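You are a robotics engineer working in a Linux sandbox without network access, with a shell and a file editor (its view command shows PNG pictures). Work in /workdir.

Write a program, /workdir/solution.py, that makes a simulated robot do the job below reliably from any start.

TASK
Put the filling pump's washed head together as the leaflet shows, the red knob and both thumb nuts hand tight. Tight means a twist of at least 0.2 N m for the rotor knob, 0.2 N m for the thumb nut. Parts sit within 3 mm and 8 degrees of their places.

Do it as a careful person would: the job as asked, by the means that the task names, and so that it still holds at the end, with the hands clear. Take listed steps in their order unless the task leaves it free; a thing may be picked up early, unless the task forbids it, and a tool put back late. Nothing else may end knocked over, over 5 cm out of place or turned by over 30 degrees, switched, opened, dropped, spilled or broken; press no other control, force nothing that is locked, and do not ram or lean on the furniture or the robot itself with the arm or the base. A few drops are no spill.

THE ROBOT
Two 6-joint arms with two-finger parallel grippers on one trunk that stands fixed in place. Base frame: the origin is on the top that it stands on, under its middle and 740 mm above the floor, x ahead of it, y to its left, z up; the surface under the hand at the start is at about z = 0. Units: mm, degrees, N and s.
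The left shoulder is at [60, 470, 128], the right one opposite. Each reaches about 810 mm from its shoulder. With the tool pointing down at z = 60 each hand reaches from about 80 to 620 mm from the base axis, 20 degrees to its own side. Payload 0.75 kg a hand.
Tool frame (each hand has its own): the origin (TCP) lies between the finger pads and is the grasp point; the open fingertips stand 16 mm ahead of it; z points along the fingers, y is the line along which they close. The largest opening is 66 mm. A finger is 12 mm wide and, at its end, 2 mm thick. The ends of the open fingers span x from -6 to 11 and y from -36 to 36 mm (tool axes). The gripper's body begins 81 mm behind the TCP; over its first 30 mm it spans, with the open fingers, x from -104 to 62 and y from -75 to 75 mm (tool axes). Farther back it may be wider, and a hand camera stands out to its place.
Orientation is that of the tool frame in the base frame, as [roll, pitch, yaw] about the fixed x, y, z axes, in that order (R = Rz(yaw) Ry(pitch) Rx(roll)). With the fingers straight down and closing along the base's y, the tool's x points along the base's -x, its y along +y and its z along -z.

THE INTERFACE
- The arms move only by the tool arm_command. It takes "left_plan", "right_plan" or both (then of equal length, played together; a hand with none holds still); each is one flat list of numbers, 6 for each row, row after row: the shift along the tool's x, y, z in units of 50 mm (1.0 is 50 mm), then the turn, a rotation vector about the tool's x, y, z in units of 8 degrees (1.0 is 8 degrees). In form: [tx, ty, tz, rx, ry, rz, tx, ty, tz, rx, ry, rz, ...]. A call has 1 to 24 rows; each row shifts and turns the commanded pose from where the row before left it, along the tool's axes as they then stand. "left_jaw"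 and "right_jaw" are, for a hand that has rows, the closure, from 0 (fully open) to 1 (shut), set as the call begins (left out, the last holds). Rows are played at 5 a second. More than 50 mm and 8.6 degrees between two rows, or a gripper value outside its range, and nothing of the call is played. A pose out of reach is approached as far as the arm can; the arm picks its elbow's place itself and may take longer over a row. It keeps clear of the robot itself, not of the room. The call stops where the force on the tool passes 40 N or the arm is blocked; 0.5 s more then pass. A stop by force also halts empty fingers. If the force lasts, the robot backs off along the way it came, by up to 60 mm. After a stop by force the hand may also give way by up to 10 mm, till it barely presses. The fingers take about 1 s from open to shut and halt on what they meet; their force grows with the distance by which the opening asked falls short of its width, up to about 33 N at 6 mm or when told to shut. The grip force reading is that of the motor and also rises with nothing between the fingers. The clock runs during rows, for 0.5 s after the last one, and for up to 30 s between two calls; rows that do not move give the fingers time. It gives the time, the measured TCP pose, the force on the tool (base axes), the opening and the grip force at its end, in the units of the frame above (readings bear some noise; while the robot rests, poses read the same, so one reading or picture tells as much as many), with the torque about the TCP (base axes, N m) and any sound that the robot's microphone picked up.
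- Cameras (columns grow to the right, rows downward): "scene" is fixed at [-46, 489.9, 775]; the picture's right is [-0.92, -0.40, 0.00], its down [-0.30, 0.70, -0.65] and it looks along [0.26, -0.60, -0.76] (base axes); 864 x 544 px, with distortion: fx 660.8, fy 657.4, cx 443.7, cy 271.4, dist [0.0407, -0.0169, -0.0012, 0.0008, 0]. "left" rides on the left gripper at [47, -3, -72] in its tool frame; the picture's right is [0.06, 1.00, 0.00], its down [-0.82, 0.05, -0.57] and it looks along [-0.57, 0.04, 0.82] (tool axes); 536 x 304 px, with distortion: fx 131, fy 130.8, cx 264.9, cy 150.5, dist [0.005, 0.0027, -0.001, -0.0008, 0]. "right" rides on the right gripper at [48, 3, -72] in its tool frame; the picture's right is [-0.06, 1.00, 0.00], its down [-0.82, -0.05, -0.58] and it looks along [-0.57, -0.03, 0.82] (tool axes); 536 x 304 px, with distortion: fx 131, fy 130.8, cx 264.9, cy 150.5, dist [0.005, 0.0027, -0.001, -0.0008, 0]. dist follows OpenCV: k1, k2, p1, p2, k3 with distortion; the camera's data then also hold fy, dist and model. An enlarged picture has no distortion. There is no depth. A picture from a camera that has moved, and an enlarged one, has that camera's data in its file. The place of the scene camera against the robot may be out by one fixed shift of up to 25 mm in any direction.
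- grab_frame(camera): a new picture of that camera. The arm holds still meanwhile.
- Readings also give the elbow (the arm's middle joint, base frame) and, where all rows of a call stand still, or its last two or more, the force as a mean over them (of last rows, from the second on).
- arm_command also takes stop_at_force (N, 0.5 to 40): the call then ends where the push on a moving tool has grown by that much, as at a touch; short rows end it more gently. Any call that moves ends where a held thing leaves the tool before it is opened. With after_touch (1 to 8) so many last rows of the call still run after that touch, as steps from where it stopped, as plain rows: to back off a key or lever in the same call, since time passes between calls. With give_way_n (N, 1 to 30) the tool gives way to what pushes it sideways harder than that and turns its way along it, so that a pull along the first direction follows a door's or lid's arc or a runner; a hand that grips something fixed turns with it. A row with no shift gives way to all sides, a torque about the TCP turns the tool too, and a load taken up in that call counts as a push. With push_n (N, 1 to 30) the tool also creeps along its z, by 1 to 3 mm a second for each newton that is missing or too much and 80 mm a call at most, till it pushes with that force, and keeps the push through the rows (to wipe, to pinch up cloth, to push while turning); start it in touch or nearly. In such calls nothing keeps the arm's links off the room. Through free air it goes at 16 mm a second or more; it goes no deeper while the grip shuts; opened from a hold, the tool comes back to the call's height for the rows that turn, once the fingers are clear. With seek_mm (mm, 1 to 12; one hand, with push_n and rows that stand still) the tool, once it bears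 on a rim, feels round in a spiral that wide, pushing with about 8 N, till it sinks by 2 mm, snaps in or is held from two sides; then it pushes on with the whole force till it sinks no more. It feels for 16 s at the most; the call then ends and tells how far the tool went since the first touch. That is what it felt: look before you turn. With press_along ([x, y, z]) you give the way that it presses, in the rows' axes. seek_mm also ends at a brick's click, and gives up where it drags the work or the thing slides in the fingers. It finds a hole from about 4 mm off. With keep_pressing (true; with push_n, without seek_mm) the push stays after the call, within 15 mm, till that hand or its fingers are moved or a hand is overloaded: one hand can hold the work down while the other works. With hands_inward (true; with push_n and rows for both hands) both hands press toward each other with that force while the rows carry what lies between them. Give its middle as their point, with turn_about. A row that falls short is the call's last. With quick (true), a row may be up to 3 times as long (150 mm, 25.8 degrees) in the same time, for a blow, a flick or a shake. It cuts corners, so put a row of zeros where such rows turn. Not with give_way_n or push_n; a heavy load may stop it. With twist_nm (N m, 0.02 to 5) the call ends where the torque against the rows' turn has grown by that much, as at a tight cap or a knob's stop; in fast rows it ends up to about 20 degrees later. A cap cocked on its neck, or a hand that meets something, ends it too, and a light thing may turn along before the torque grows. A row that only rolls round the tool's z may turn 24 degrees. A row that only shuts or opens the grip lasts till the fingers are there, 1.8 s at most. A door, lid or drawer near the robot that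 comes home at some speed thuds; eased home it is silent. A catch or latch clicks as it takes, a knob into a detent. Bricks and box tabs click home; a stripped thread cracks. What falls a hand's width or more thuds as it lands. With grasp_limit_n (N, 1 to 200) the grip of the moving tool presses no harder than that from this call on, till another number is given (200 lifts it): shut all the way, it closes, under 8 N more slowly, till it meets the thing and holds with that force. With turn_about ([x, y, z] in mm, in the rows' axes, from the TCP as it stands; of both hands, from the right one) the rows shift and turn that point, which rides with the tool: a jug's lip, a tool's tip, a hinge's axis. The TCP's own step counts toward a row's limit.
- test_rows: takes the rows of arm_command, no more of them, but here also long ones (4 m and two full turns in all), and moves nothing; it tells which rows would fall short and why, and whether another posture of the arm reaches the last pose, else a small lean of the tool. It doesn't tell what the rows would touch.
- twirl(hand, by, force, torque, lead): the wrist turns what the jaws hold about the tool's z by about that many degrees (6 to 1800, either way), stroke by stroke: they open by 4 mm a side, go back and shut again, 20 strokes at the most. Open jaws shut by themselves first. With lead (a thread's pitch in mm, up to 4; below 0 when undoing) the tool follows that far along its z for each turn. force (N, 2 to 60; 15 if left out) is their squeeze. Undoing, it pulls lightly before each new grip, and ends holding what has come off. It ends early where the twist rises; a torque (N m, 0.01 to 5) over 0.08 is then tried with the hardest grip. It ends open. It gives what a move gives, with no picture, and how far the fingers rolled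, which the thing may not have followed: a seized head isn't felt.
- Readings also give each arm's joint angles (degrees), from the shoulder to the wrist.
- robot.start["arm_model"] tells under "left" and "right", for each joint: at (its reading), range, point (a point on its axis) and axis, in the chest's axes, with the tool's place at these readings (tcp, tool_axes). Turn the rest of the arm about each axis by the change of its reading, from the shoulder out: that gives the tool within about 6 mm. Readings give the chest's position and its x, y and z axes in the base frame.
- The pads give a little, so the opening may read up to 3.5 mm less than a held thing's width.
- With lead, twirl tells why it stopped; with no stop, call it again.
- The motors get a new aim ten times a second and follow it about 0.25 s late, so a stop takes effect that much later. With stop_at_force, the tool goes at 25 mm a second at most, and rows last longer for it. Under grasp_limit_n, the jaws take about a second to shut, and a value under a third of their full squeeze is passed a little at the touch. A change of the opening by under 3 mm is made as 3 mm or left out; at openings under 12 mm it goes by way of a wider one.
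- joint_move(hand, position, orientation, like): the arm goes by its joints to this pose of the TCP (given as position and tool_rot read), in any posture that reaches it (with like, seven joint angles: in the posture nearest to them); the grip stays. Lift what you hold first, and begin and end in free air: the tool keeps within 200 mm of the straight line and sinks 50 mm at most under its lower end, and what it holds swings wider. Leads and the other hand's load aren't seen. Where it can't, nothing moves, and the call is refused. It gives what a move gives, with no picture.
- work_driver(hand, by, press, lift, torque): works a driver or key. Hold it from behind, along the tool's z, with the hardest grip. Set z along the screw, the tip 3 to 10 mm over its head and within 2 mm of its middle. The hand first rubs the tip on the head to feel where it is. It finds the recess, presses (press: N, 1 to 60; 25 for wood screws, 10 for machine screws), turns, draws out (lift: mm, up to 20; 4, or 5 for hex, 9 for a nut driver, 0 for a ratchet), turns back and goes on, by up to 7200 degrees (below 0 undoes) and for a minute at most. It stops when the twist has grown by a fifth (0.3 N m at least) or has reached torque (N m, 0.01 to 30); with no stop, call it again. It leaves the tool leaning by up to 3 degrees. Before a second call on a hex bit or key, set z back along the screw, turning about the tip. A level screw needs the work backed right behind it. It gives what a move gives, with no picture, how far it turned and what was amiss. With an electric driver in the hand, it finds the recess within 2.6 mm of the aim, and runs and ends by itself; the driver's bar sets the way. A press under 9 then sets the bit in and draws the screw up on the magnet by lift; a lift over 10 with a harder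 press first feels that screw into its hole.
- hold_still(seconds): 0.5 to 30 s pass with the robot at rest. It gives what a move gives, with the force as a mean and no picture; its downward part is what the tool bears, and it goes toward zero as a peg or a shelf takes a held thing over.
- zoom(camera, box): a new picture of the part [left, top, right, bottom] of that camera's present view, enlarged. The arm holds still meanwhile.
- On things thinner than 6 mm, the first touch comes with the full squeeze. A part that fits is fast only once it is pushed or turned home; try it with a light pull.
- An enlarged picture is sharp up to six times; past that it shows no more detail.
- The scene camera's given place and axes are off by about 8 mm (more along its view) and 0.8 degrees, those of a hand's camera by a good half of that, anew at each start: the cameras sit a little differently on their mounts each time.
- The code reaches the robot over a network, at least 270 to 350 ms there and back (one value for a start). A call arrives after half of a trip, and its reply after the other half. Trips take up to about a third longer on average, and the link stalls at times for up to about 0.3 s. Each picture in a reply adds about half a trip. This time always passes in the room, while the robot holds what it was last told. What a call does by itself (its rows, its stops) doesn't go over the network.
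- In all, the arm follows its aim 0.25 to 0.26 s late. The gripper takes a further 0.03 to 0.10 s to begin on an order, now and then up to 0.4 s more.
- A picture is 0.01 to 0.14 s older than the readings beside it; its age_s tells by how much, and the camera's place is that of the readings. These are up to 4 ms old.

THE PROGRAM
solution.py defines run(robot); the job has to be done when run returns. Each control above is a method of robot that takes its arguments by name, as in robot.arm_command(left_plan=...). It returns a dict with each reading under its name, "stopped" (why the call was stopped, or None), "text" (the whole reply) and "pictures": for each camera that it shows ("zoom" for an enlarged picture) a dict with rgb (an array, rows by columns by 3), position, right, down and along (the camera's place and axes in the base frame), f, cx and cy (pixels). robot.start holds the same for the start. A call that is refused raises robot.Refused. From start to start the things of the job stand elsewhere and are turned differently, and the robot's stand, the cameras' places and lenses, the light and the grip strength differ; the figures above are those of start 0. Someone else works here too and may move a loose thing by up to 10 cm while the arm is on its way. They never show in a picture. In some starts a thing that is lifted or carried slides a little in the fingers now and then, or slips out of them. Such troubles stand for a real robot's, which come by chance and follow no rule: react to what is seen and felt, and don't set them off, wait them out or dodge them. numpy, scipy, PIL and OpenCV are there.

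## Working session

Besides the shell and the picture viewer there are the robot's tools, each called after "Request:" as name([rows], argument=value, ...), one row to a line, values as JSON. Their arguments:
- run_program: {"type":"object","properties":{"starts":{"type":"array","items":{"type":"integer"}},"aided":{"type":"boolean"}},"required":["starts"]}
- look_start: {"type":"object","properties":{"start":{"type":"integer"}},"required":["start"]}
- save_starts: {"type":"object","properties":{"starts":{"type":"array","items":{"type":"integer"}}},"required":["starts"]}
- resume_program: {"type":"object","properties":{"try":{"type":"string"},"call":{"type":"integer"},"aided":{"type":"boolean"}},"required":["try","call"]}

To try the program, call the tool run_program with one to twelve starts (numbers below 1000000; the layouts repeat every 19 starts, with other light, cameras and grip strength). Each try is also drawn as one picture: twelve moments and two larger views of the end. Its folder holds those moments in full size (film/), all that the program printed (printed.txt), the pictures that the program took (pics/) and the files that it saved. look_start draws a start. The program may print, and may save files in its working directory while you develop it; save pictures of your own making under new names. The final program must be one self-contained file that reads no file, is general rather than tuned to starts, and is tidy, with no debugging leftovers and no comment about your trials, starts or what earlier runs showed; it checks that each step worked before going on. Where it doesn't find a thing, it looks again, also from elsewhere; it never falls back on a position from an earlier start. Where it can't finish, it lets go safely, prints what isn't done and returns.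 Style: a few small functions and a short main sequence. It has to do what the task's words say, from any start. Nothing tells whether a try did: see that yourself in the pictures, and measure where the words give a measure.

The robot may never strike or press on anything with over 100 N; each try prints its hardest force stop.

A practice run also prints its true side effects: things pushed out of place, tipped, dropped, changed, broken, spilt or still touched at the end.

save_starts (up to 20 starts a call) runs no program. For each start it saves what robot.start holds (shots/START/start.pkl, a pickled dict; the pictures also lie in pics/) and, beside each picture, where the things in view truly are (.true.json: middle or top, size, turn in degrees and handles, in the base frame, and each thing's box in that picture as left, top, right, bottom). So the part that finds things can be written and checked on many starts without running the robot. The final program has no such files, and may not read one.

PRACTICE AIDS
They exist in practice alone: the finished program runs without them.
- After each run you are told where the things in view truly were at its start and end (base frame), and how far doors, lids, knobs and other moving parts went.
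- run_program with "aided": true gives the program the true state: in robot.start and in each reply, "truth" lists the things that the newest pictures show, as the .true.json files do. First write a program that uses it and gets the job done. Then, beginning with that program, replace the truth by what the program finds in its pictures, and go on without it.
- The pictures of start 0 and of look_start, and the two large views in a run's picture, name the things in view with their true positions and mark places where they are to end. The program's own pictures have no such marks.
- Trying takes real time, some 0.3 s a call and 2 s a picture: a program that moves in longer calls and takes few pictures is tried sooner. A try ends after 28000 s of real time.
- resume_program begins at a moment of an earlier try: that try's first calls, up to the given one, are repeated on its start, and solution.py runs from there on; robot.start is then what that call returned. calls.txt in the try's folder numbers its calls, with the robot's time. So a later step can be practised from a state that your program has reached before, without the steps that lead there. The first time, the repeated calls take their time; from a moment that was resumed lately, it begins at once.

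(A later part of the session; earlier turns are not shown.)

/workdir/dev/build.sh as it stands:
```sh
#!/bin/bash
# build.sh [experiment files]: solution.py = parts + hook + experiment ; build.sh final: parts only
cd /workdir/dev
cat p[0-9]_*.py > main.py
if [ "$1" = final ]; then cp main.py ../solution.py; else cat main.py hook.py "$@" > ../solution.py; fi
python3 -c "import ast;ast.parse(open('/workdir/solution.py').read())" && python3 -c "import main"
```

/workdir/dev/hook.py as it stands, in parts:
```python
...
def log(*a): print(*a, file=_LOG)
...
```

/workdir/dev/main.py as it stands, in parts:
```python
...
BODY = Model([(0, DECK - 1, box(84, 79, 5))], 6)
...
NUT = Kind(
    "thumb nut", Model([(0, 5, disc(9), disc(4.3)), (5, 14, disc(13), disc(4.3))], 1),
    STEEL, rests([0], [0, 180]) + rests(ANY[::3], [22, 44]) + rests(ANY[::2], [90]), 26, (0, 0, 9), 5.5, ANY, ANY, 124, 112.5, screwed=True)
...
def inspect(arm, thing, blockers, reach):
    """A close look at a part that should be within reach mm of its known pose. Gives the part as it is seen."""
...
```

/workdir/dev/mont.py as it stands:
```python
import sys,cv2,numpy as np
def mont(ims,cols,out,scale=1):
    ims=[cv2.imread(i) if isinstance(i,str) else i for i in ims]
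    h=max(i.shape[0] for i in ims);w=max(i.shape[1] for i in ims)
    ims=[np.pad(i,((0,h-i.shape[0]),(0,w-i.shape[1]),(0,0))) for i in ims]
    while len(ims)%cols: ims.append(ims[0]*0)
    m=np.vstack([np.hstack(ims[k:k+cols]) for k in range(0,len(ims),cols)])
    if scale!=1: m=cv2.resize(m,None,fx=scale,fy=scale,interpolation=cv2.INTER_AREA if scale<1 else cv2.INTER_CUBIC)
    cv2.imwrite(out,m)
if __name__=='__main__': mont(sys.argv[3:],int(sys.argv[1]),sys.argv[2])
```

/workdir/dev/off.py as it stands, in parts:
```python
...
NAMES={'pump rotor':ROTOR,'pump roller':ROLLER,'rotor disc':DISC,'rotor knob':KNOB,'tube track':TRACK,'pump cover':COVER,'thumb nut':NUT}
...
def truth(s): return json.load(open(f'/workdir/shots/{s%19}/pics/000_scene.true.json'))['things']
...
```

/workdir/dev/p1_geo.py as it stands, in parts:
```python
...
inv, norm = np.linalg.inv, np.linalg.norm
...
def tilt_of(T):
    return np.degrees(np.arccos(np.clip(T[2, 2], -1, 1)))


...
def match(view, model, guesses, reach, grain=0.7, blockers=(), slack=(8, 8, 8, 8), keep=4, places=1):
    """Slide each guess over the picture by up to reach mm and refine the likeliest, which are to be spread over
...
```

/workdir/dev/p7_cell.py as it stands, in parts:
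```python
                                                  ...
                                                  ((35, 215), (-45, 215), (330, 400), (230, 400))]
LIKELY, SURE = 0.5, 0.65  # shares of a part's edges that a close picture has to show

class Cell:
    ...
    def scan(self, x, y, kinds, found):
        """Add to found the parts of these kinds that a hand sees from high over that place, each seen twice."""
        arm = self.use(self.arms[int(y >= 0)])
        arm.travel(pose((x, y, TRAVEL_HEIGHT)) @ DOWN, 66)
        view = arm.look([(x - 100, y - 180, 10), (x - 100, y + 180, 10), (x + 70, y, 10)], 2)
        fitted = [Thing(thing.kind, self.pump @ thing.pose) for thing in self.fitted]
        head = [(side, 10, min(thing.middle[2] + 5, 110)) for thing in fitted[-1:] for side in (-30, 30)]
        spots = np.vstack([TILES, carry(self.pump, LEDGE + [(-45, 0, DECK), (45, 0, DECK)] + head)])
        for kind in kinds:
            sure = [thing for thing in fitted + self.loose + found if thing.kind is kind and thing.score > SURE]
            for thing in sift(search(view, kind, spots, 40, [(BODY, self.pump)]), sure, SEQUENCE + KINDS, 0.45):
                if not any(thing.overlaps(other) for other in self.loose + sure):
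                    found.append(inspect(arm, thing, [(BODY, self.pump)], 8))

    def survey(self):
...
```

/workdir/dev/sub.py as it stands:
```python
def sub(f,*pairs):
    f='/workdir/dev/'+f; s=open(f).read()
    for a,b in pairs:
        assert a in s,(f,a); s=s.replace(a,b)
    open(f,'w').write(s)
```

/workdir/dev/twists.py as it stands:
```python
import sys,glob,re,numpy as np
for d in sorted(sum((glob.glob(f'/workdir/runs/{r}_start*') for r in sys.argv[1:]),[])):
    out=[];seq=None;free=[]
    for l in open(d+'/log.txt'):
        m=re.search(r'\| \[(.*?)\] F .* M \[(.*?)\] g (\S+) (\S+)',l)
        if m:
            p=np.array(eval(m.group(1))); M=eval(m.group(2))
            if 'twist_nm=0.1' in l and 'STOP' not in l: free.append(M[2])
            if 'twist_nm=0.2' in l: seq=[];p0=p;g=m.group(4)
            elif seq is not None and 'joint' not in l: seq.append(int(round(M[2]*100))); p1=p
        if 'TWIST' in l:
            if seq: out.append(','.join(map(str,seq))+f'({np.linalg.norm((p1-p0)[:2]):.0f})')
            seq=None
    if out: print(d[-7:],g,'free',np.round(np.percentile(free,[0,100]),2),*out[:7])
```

Request:
run_program(starts=[23,19,20,24])

```text
start 23: the program ran to its end; ended at 200 s after 127 calls; force stops 0; side effects: none; picture: runs/024_start23/film.png
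truly, at the start (base frame, mm): filling pump middle [225.0, -50.0, 62.0], turned -90.0 degrees; pump rotor middle [130.0, 262.0, 25.0], turned -141.0 degrees; pump roller middle [216.0, 116.0, 16.0], turned 52.0 degrees; pump roller middle [349.0, 213.0, 8.0], turned 89.0 degrees; pump roller middle [204.0, 54.0, 8.0], turned 176.0 degrees; pump roller middle [165.0, 97.0, 16.0], turned -90.0 degrees; rotor disc middle [280.0, 120.0, 11.0], turned -110.0 degrees; tube track middle [304.0, -281.0, 29.0], turned 92.0 degrees; pump cover middle [158.0, -261.0, 19.0], turned 55.0 degrees; rotor knob middle [217.0, 225.0, 16.0], turned -90.0 degrees; thumb nut middle [112.0, 159.0, 10.0], turned 116.0 degrees; thumb nut middle [112.0, 107.0, 10.0], turned 154.0 degrees; teal t-shirt middle [493.0, 377.0, 44.0], its own corners (two of the hem, then the upper outer ends) [[587.0, 386.0, 4.0], [483.0, 358.0, 2.0], [574.0, 506.0, 12.0], [562.0, 318.0, 1.0]], the middle of its top edge [383.0, 410.0, 5.0], 12% lying open; filling pump leaflet middle [518.0, -13.0, 133.0], turned -92.0 degrees; rotor parts board middle [225.0, 165.0, 8.0], turned -90.0 degrees; track parts board middle [239.0, -267.0, 3.0], turned -82.0 degrees
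truly, at the end (base frame, mm): filling pump middle [225.0, -50.0, 62.0], turned -90.0 degrees; pump rotor middle [130.0, 262.0, 25.0], turned -141.0 degrees; pump roller middle [216.0, 116.0, 16.0], turned 52.0 degrees; pump roller middle [349.0, 213.0, 8.0], turned 89.0 degrees; pump roller middle [204.0, 54.0, 8.0], turned 176.0 degrees; pump roller middle [165.0, 97.0, 16.0], turned -90.0 degrees; rotor disc middle [280.0, 120.0, 11.0], turned -110.0 degrees; tube track middle [304.0, -281.0, 29.0], turned 92.0 degrees; pump cover middle [158.0, -261.0, 19.0], turned 55.0 degrees; rotor knob middle [217.0, 225.0, 16.0], turned -90.0 degrees; thumb nut middle [112.0, 159.0, 10.0], turned 116.0 degrees; thumb nut middle [112.0, 107.0, 10.0], turned 154.0 degrees; teal t-shirt middle [493.0, 377.0, 44.0], its own corners (two of the hem, then the upper outer ends) [[587.0, 386.0, 4.0], [483.0, 358.0, 2.0], [574.0, 506.0, 12.0], [562.0, 318.0, 1.0]], the middle of its top edge [383.0, 410.0, 5.0], 12% lying open; track parts board middle [239.0, -267.0, 3.0], turned -82.0 degrees; green t-shirt middle [481.0, -494.0, 46.0], its own corners (two of the hem, then the upper outer ends) [[383.0, -451.0, 2.0], [415.0, -470.0, 1.0], [385.0, -534.0, 30.0], [385.0, -519.0, 4.0]], the middle of its top edge [540.0, -515.0, 79.0], 12% lying open; rotor parts board middle [225.0, 165.0, 8.0], turned -90.0 degrees

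start 19: the program ran to its end; ended at 183 s after 126 calls; force stops 0; side effects: none; picture: runs/024_start19/film.png
truly, at the start (base frame, mm): filling pump middle [224.0, -56.0, 62.0], turned -94.0 degrees; pump rotor middle [340.0, 197.0, 24.0], turned 84.0 degrees; pump roller middle [100.0, 205.0, 8.0], turned 92.0 degrees; pump roller middle [211.0, 192.0, 16.0], turned -113.0 degrees; pump roller middle [102.0, 125.0, 8.0], turned 98.0 degrees; pump roller middle [135.0, 90.0, 16.0], turned -170.0 degrees; rotor disc middle [332.0, 88.0, 10.0], turned 81.0 degrees; tube track middle [305.0, -282.0, 29.0], turned 176.0 degrees; pump cover middle [118.0, -265.0, 18.0], turned 144.0 degrees; rotor knob middle [211.0, 123.0, 16.0], turned -180.0 degrees; thumb nut middle [208.0, 269.0, 8.0], turned 119.0 degrees; thumb nut middle [265.0, 132.0, 13.0], turned 81.0 degrees; rotor parts board middle [225.0, 165.0, 8.0], turned -90.0 degrees; filling pump leaflet middle [521.0, -120.0, 133.0], turned -92.0 degrees; track parts board middle [235.0, -265.0, 3.0], turned -90.0 degrees; teal t-shirt middle [493.0, 378.0, 44.0], its own corners (two of the hem, then the upper outer ends) [[587.0, 386.0, 4.0], [482.0, 359.0, 2.0], [573.0, 507.0, 12.0], [562.0, 318.0, 1.0]], the middle of its top edge [383.0, 410.0, 5.0], 12% lying open
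truly, at the end (base frame, mm): filling pump middle [224.0, -56.0, 62.0], turned -94.0 degrees; pump rotor middle [340.0, 197.0, 24.0], turned 84.0 degrees; pump roller middle [100.0, 205.0, 8.0], turned 92.0 degrees; pump roller middle [211.0, 192.0, 16.0], turned -113.0 degrees; pump roller middle [102.0, 125.0, 8.0], turned 98.0 degrees; pump roller middle [135.0, 90.0, 16.0], turned -170.0 degrees; rotor disc middle [332.0, 88.0, 10.0], turned 81.0 degrees; tube track middle [305.0, -282.0, 29.0], turned 176.0 degrees; pump cover middle [118.0, -265.0, 18.0], turned 144.0 degrees; rotor knob middle [211.0, 123.0, 16.0], turned -180.0 degrees; thumb nut middle [208.0, 269.0, 8.0], turned 119.0 degrees; thumb nut middle [265.0, 132.0, 13.0], turned 81.0 degrees; teal t-shirt middle [493.0, 378.0, 44.0], its own corners (two of the hem, then the upper outer ends) [[587.0, 386.0, 4.0], [482.0, 359.0, 2.0], [573.0, 507.0, 12.0], [562.0, 318.0, 1.0]], the middle of its top edge [383.0, 410.0, 5.0], 12% lying open; track parts board middle [235.0, -265.0, 3.0], turned -90.0 degrees; green t-shirt middle [482.0, -494.0, 46.0], its own corners (two of the hem, then the upper outer ends) [[383.0, -451.0, 2.0], [415.0, -469.0, 1.0], [385.0, -533.0, 30.0], [385.0, -519.0, 4.0]], the middle of its top edge [540.0, -515.0, 79.0], 12% lying open; rotor parts board middle [225.0, 165.0, 8.0], turned -90.0 degrees

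start 20: the program ran to its end; ended at 203 s after 138 calls; force stops 0; side effects: none; picture: runs/024_start20/film.png
truly, at the start (base frame, mm): filling pump middle [171.0, 41.0, 62.0], turned 98.0 degrees; pump rotor middle [280.0, 310.0, 26.0], turned -78.0 degrees; pump roller middle [111.0, 366.0, 10.0], turned -24.0 degrees; pump roller middle [172.0, 262.0, 16.0], turned 81.0 degrees; pump roller middle [98.0, 272.0, 8.0], turned 106.0 degrees; pump roller middle [173.0, 350.0, 16.0], turned 96.0 degrees; rotor disc middle [263.0, 205.0, 11.0], turned 179.0 degrees; tube track middle [304.0, -165.0, 29.0], turned -90.0 degrees; pump cover middle [190.0, -138.0, 19.0], turned -74.0 degrees; rotor knob middle [217.0, 325.0, 16.0], turned -90.0 degrees; thumb nut middle [217.0, 265.0, 13.0], turned -90.0 degrees; thumb nut middle [124.0, 319.0, 13.0], turned 176.0 degrees; rotor parts board middle [225.0, 265.0, 8.0], turned -90.0 degrees; green t-shirt middle [481.0, -394.0, 46.0], its own corners (two of the hem, then the upper outer ends) [[383.0, -351.0, 2.0], [415.0, -370.0, 1.0], [385.0, -434.0, 30.0], [385.0, -419.0, 4.0]], the middle of its top edge [540.0, -415.0, 79.0], 12% lying open; teal t-shirt middle [493.0, 477.0, 44.0], its own corners (two of the hem, then the upper outer ends) [[587.0, 486.0, 4.0], [483.0, 458.0, 2.0], [574.0, 606.0, 12.0], [562.0, 418.0, 1.0]], the middle of its top edge [383.0, 510.0, 5.0], 12% lying open; track parts board middle [235.0, -165.0, 3.0], turned -90.0 degrees
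truly, at the end (base frame, mm): filling pump middle [171.0, 41.0, 62.0], turned 98.0 degrees; pump rotor middle [280.0, 310.0, 26.0], turned -78.0 degrees; pump roller middle [111.0, 366.0, 10.0], turned -24.0 degrees; pump roller middle [172.0, 262.0, 16.0], turned 81.0 degrees; pump roller middle [98.0, 272.0, 8.0], turned 106.0 degrees; pump roller middle [173.0, 350.0, 16.0], turned 96.0 degrees; rotor disc middle [263.0, 205.0, 11.0], turned 179.0 degrees; tube track middle [304.0, -165.0, 29.0], turned -90.0 degrees; pump cover middle [190.0, -138.0, 19.0], turned -74.0 degrees; rotor knob middle [217.0, 325.0, 16.0], turned -90.0 degrees; thumb nut middle [217.0, 265.0, 13.0], turned -90.0 degrees; thumb nut middle [124.0, 319.0, 13.0], turned 176.0 degrees; green t-shirt middle [481.0, -394.0, 46.0], its own corners (two of the hem, then the upper outer ends) [[383.0, -351.0, 2.0], [415.0, -370.0, 1.0], [385.0, -434.0, 30.0], [385.0, -419.0, 4.0]], the middle of its top edge [540.0, -415.0, 79.0], 12% lying open; rotor parts board middle [225.0, 265.0, 8.0], turned -90.0 degrees; teal t-shirt middle [493.0, 477.0, 44.0], its own corners (two of the hem, then the upper outer ends) [[587.0, 486.0, 4.0], [483.0, 458.0, 2.0], [574.0, 606.0, 12.0], [562.0, 418.0, 1.0]], the middle of its top edge [383.0, 510.0, 5.0], 12% lying open; track parts board middle [235.0, -165.0, 3.0], turned -90.0 degrees

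start 24: the program ran to its end; ended at 198 s after 116 calls; force stops 0; side effects: none; picture: runs/024_start24/film.png
truly, at the start (base frame, mm): filling pump middle [225.0, -50.0, 62.0], turned -90.0 degrees; pump rotor middle [280.0, 210.0, 26.0], turned -78.0 degrees; pump roller middle [220.0, 55.0, 8.0], turned 5.0 degrees; pump roller middle [99.0, 102.0, 8.0], turned 93.0 degrees; pump roller middle [107.0, 122.0, 8.0], turned 128.0 degrees; pump roller middle [164.0, 257.0, 16.0], turned -11.0 degrees; rotor disc middle [329.0, 119.0, 11.0], turned 167.0 degrees; tube track middle [289.0, -228.0, 29.0], turned 76.0 degrees; pump cover middle [143.0, -267.0, 19.0], turned 57.0 degrees; rotor knob middle [206.0, 197.0, 16.0], turned 32.0 degrees; thumb nut middle [113.0, 201.0, 10.0], turned 82.0 degrees; thumb nut middle [217.0, 105.0, 13.0], turned -90.0 degrees; filling pump leaflet middle [492.0, -118.0, 133.0], turned -91.0 degrees; rotor parts board middle [225.0, 165.0, 8.0], turned -90.0 degrees; teal t-shirt middle [493.0, 377.0, 44.0], its own corners (two of the hem, then the upper outer ends) [[587.0, 386.0, 4.0], [483.0, 358.0, 2.0], [574.0, 506.0, 12.0], [562.0, 318.0, 1.0]], the middle of its top edge [383.0, 410.0, 5.0], 12% lying open; track parts board middle [235.0, -265.0, 3.0], turned -90.0 degrees
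truly, at the end (base frame, mm): filling pump middle [225.0, -50.0, 62.0], turned -90.0 degrees; pump rotor middle [280.0, 210.0, 26.0], turned -78.0 degrees; pump roller middle [220.0, 55.0, 8.0], turned 5.0 degrees; pump roller middle [99.0, 102.0, 8.0], turned 93.0 degrees; pump roller middle [107.0, 122.0, 8.0], turned 128.0 degrees; pump roller middle [164.0, 257.0, 16.0], turned -11.0 degrees; rotor disc middle [329.0, 119.0, 11.0], turned 167.0 degrees; tube track middle [289.0, -228.0, 29.0], turned 76.0 degrees; pump cover middle [143.0, -267.0, 19.0], turned 57.0 degrees; rotor knob middle [206.0, 197.0, 16.0], turned 32.0 degrees; thumb nut middle [113.0, 201.0, 10.0], turned 82.0 degrees; thumb nut middle [217.0, 105.0, 13.0], turned -90.0 degrees; teal t-shirt middle [493.0, 377.0, 44.0], its own corners (two of the hem, then the upper outer ends) [[587.0, 386.0, 4.0], [483.0, 358.0, 2.0], [574.0, 506.0, 12.0], [562.0, 318.0, 1.0]], the middle of its top edge [383.0, 410.0, 5.0], 12% lying open; track parts board middle [235.0, -265.0, 3.0], turned -90.0 degrees; green t-shirt middle [481.0, -494.0, 46.0], its own corners (two of the hem, then the upper outer ends) [[383.0, -451.0, 2.0], [415.0, -470.0, 1.0], [385.0, -534.0, 30.0], [385.0, -519.0, 4.0]], the middle of its top edge [540.0, -515.0, 79.0], 12% lying open; rotor parts board middle [225.0, 165.0, 8.0], turned -90.0 degrees
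```

```bash
cd /workdir/dev; cat > insp.py <<'E'
from off import *
import re
for d in sorted(sum((glob.glob(f'/workdir/runs/{r}_start*') for r in sys.argv[1:]),[])):
    s=int(d.split('start')[1]); T=truth(s); good=[];bad=[]
    for l in open(d+'/log.txt'):
        if l.startswith('CHECKPOINT'): break
        m=re.match(r'    INSP (.*?) \[(.*?)\] (\S+) (\d+) -> \[(.*?)\] (\S+) (\d+)',l)
        if m:
            p=np.array(m.group(5).split(),float); k=m.group(1)
            t=min((t for t in T if t['name'] in NAMES and NAMES[t['name']].name==k),key=lambda t:norm(t['centre']-p))
            (good if norm(t['centre']-p)<13 else bad).append(f"{k[-3:]}{float(m.group(3))*100:.0f}>{float(m.group(6))*100:.0f}"+('' if norm(t['centre']-p)<13 and abs(t['tilt']-int(m.group(7)))<12 else f"@{p[0]:.0f},{p[1]:.0f},t{m.group(7)}"))
    print(s,'TRUE',*good,'\n   FALSE',*bad)
E
python3 insp.py 024; for s in 20 24; do sed -n '/CHECKPOINT/,$p' ../runs/024_start$s/log.txt | grep -v '^  #.*[LR]=' | grep -v ' test ' | cut -c1-260 | paste -sd' ' | sed 's/  */ /g'; done
```

```text
19 TRUE ack82>80 ver72>66 isc83>87 tor70>79 nob84>72 nut86>65 nut69>62 ler64>88 nut70>67 nut60>68 ler66>80 ler77>87 ler71>81 
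   FALSE nut59>52@462,-217,t29 nut54>43@461,-251,t84 nut53>49@258,-245,t83 ler50>45@438,-247,t65 nut57>21@312,-83,t75 nut50>30@311,-115,t77 nut46>46@226,-83,t90 nut50>38@148,-84,t94 nut48>25@174,-147,t70 nut48>41@109,-296,t88 ler59>40@101,-255,t83 ler54>47@144,-258,t83 ler51>47@129,-254,t96 nut55>53@100,-287,t81 nut51>29@118,-263,t22 nut47>80@152,-8,t103 ler46>44@77,-258,t83 isc54>41@336,194,t4 nut51>36@342,223,t89 nut51>47@425,-15,t61 isc69>47@337,195,t10 ler50>35@106,131,t77
20 TRUE ack78>77 ver80>80 isc75>81 tor75>77 nob77>77 nut87>69@216,267,t13 ler65>68 ler59>80 nut72>63 ler77>77 ler68>72 nut69>65 
   FALSE nut61>48@402,-186,t112 nut56>45@443,-143,t19 nut50>52@436,-263,t93 nut52>42@303,-70,t117 nut49>51@219,-129,t93 nut48>43@300,-70,t117 ler48>39@356,-133,t108 nut47>44@124,-137,t78 nut45>46@125,-200,t78 ler50>43@131,-173,t82 ler49>47@132,-121,t64 ler47>43@133,-195,t82 nut47>34@420,168,t77 nut45>51@399,132,t71 nut45>51@408,152,t80 isc61>40@279,311,t0 tor56>42@263,205,t2 nut61>44@394,126,t56 nut61>39@392,143,t57 tor55>36@264,205,t1 nut58>46@246,82,t112 nut57>32@170,91,t82 ler51>43@129,229,t83
23 TRUE ack82>76 ver82>78 isc62>62 ler72>83 isc74>87 nob79>72 ler67>71 ler65>81 tor49>74 nut73>72 nut67>74 ler72>83 
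   FALSE nut65>47@449,-214,t89 nut60>53@447,-213,t86 nut56>42@302,-103,t90 ack46>47@173,-272,t5 nut46>42@225,-76,t89 nut46>33@177,-369,t60 nut53>43@124,-247,t91 nut48>47@219,-50,t91 nut47>43@241,-90,t91 nut53>42@127,-56,t75 nut52>38@132,-344,t80 nut49>69@144,-83,t106 nut61>53@441,197,t89 nut55>55@441,197,t89 ler46>49@429,190,t88 tor55>33@276,120,t2 nut51>42@317,-21,t71 nut49>30@340,214,t4 isc53>41@124,259,t13 isc55>41@125,261,t13 ler59>44@122,194,t87
24 TRUE ack73>71 ver76>77 isc73>89 tor76>76 nob91>66 nut75>64 ler61>64 nut70>72 nut70>69 ler70>83 ler69>66 ler65>73 ler64>75 
   FALSE nut63>41@310,-106,t93 nut54>52@426,-221,t7 nut50>46@410,-329,t77 ack45>53@159,-285,t26 ler54>49@159,-252,t100 nut56>50@120,-254,t86 nut52>43@230,-54,t89 nut46>38@270,-291,t90 nut46>41@121,-198,t100 nut46>40@137,-108,t68 tor55>32@328,117,t1 isc55>52@279,208,t2 isc55>45@279,208,t0 nut53>34@219,59,t87 nut52>33@168,258,t178 ler51>41@128,164,t84
CHECKPOINT 0 call 112 t 174.5 left hand would fall short: row 16, 17, 18, 19 (row 16: the arm would meet the other arm; short by 8.0 mm and 0.0 degrees; no clear posture reaches the last pose from here) plan right 10 3.8 final ^ track [ 307. -164.5 27.3] cpu 0.0 calls 1 plan right 0 0.0 final ^ cover [ 192.7 -138.8 16.7] cpu 0.0 calls 1 plan left 0 0.0 final ^ disc [263.3 204.9 10.8] cpu 0.2 calls 1 plan left 0 0.0 final ^ rotor [279.3 310.7 25.1] cpu 0.2 calls 1 plan left 0 0.0 final ^ knob [216.1 324. 17.8] cpu 0.2 calls 2 plan left 0 0.0 final ^ roller [171.6 261.1 17.3] cpu 0.2 calls 1 plan left 50 11.3 [220.7 102.7 62.5] ^ roller [ 97.2 271. 9.1] cpu 0.6 calls 1 plan left 20 6.6 final ^ roller [109.5 364.2 12.4] cpu 0.6 calls 9 plan left 0 0.2 final ^ roller [171.4 349.7 15.9] cpu 0.2 calls 2 real 334 cpu 77
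CHECKPOINT 0 call 103 t 174.0 left hand would fall short: row 16, 17, 18, 19 (row 16: the arm would meet the other arm; short by 7.0 mm and 0.0 degrees; no clear posture reaches the last pose from here) plan right 0 0.0 final ^ track [ 287.7 -231.2 27.7] cpu 0.0 calls 0 plan right 0 0.0 final ^ cover [ 141.8 -270.6 16.3] cpu 0.0 calls 1 plan left 0 1.9 final ^ disc [328. 116.9 10. ] cpu 0.2 calls 0 plan left 0 1.4 final ^ rotor [279. 208.2 24.4] cpu 0.2 calls 0 plan left 10 0.7 final ^ knob [204.8 195.2 15.5] cpu 0.2 calls 1 plan left 10 0.7 final ^ roller [162.8 255.5 15. ] cpu 0.2 calls 2 plan left 70 17.1 [167.2 3.1 62.5] ^ roller [106.3 121.2 8.8] cpu 0.5 calls 0 plan left 90 32.1 [238. 300.6 8.5] ^ roller [ 98.1 100.3 7.9] cpu 1.2 calls 2 plan left 70 17.2 [167.2 3.1 62.5] ^ roller [219.5 52.6 5.8] cpu 0.5 calls 0 real 323 cpu 76
```

```bash
cd /workdir; grep -B1 -E 'INSP thumb nut .* -> \[ ?(152|144)' runs/024_start19/log.txt runs/024_start23/log.txt | cut -c1-170; grep 'found thumb' runs/024_start{19,23}/log.txt; a=$(grep -B1 -E 'INSP thumb nut .* -> \[ ?152' runs/024_start19/log.txt | grep -o 'v[0-9]*' | head -1 | tr -d v); b=$(grep -B1 -E 'INSP thumb nut .* -> \[ ?14[34]' runs/024_start23/log.txt | grep -o 'v[0-9]*' | head -1| tr -d v); python3 dev/mont.py 2 /tmp/m.png runs/024_start19/v$(printf %03d $a).jpg runs/024_start23/v$(printf %03d $b).jpg
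```

```text
runs/024_start19/log.txt-    v34 NUT 0.80 at [152.2  -8.3  17. ] tilt 102.7 yaw 81.9
runs/024_start19/log.txt:    INSP thumb nut [143.  -14.1  16.3] 0.47 78 -> [152.2  -8.3  17. ] 0.8 103
--
runs/024_start23/log.txt-    v30 NUT 0.69 at [144.1 -82.9  18.7] tilt 106.0 yaw 95.9
runs/024_start23/log.txt:    INSP thumb nut [140.2 -90.4  17.9] 0.49 78 -> [144.1 -82.9  18.7] 0.69 106
runs/024_start19/log.txt:  found thumb nut [152.2  -8.3  17. ] 0.8 103
runs/024_start19/log.txt:  found thumb nut [265.2 130.6  11.2] 0.68 1
runs/024_start23/log.txt:  found thumb nut [108.  159.2  11.2] 0.74 31
runs/024_start23/log.txt:  found thumb nut [108.4 107.2  10.2] 0.72 28
```

View /tmp/m.png

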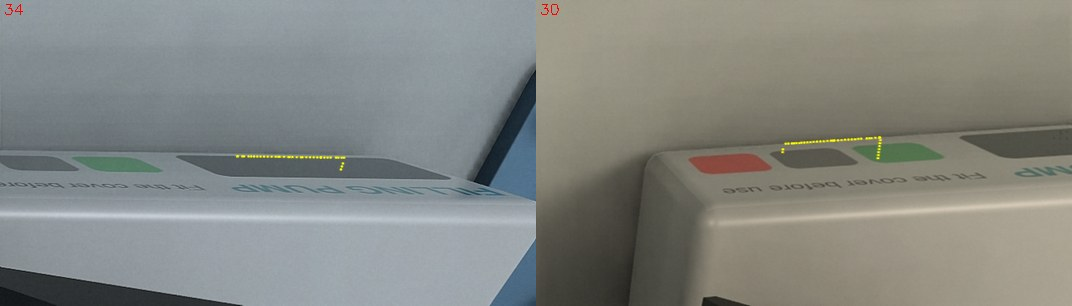

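```bash
cd /workdir/dev; python3 - <<'E'
from sub import sub
sub('p7_cell.py',
('''                    found.append(inspect(arm, thing, [(BODY, self.pump)], 8))
''','''                    seen = inspect(arm, thing, [], 8)
                    seen.score -= 0.06 * (kind is NUT and 60 < tilt_of(seen.pose) < 120)  # edge on, it looks like much else
                    found.append(seen)
'''),
('LIKELY, SURE = 0.5, 0.65','LIKELY, SURE = 0.54, 0.62'))
E
./build.sh
```

```text
(no output)
```

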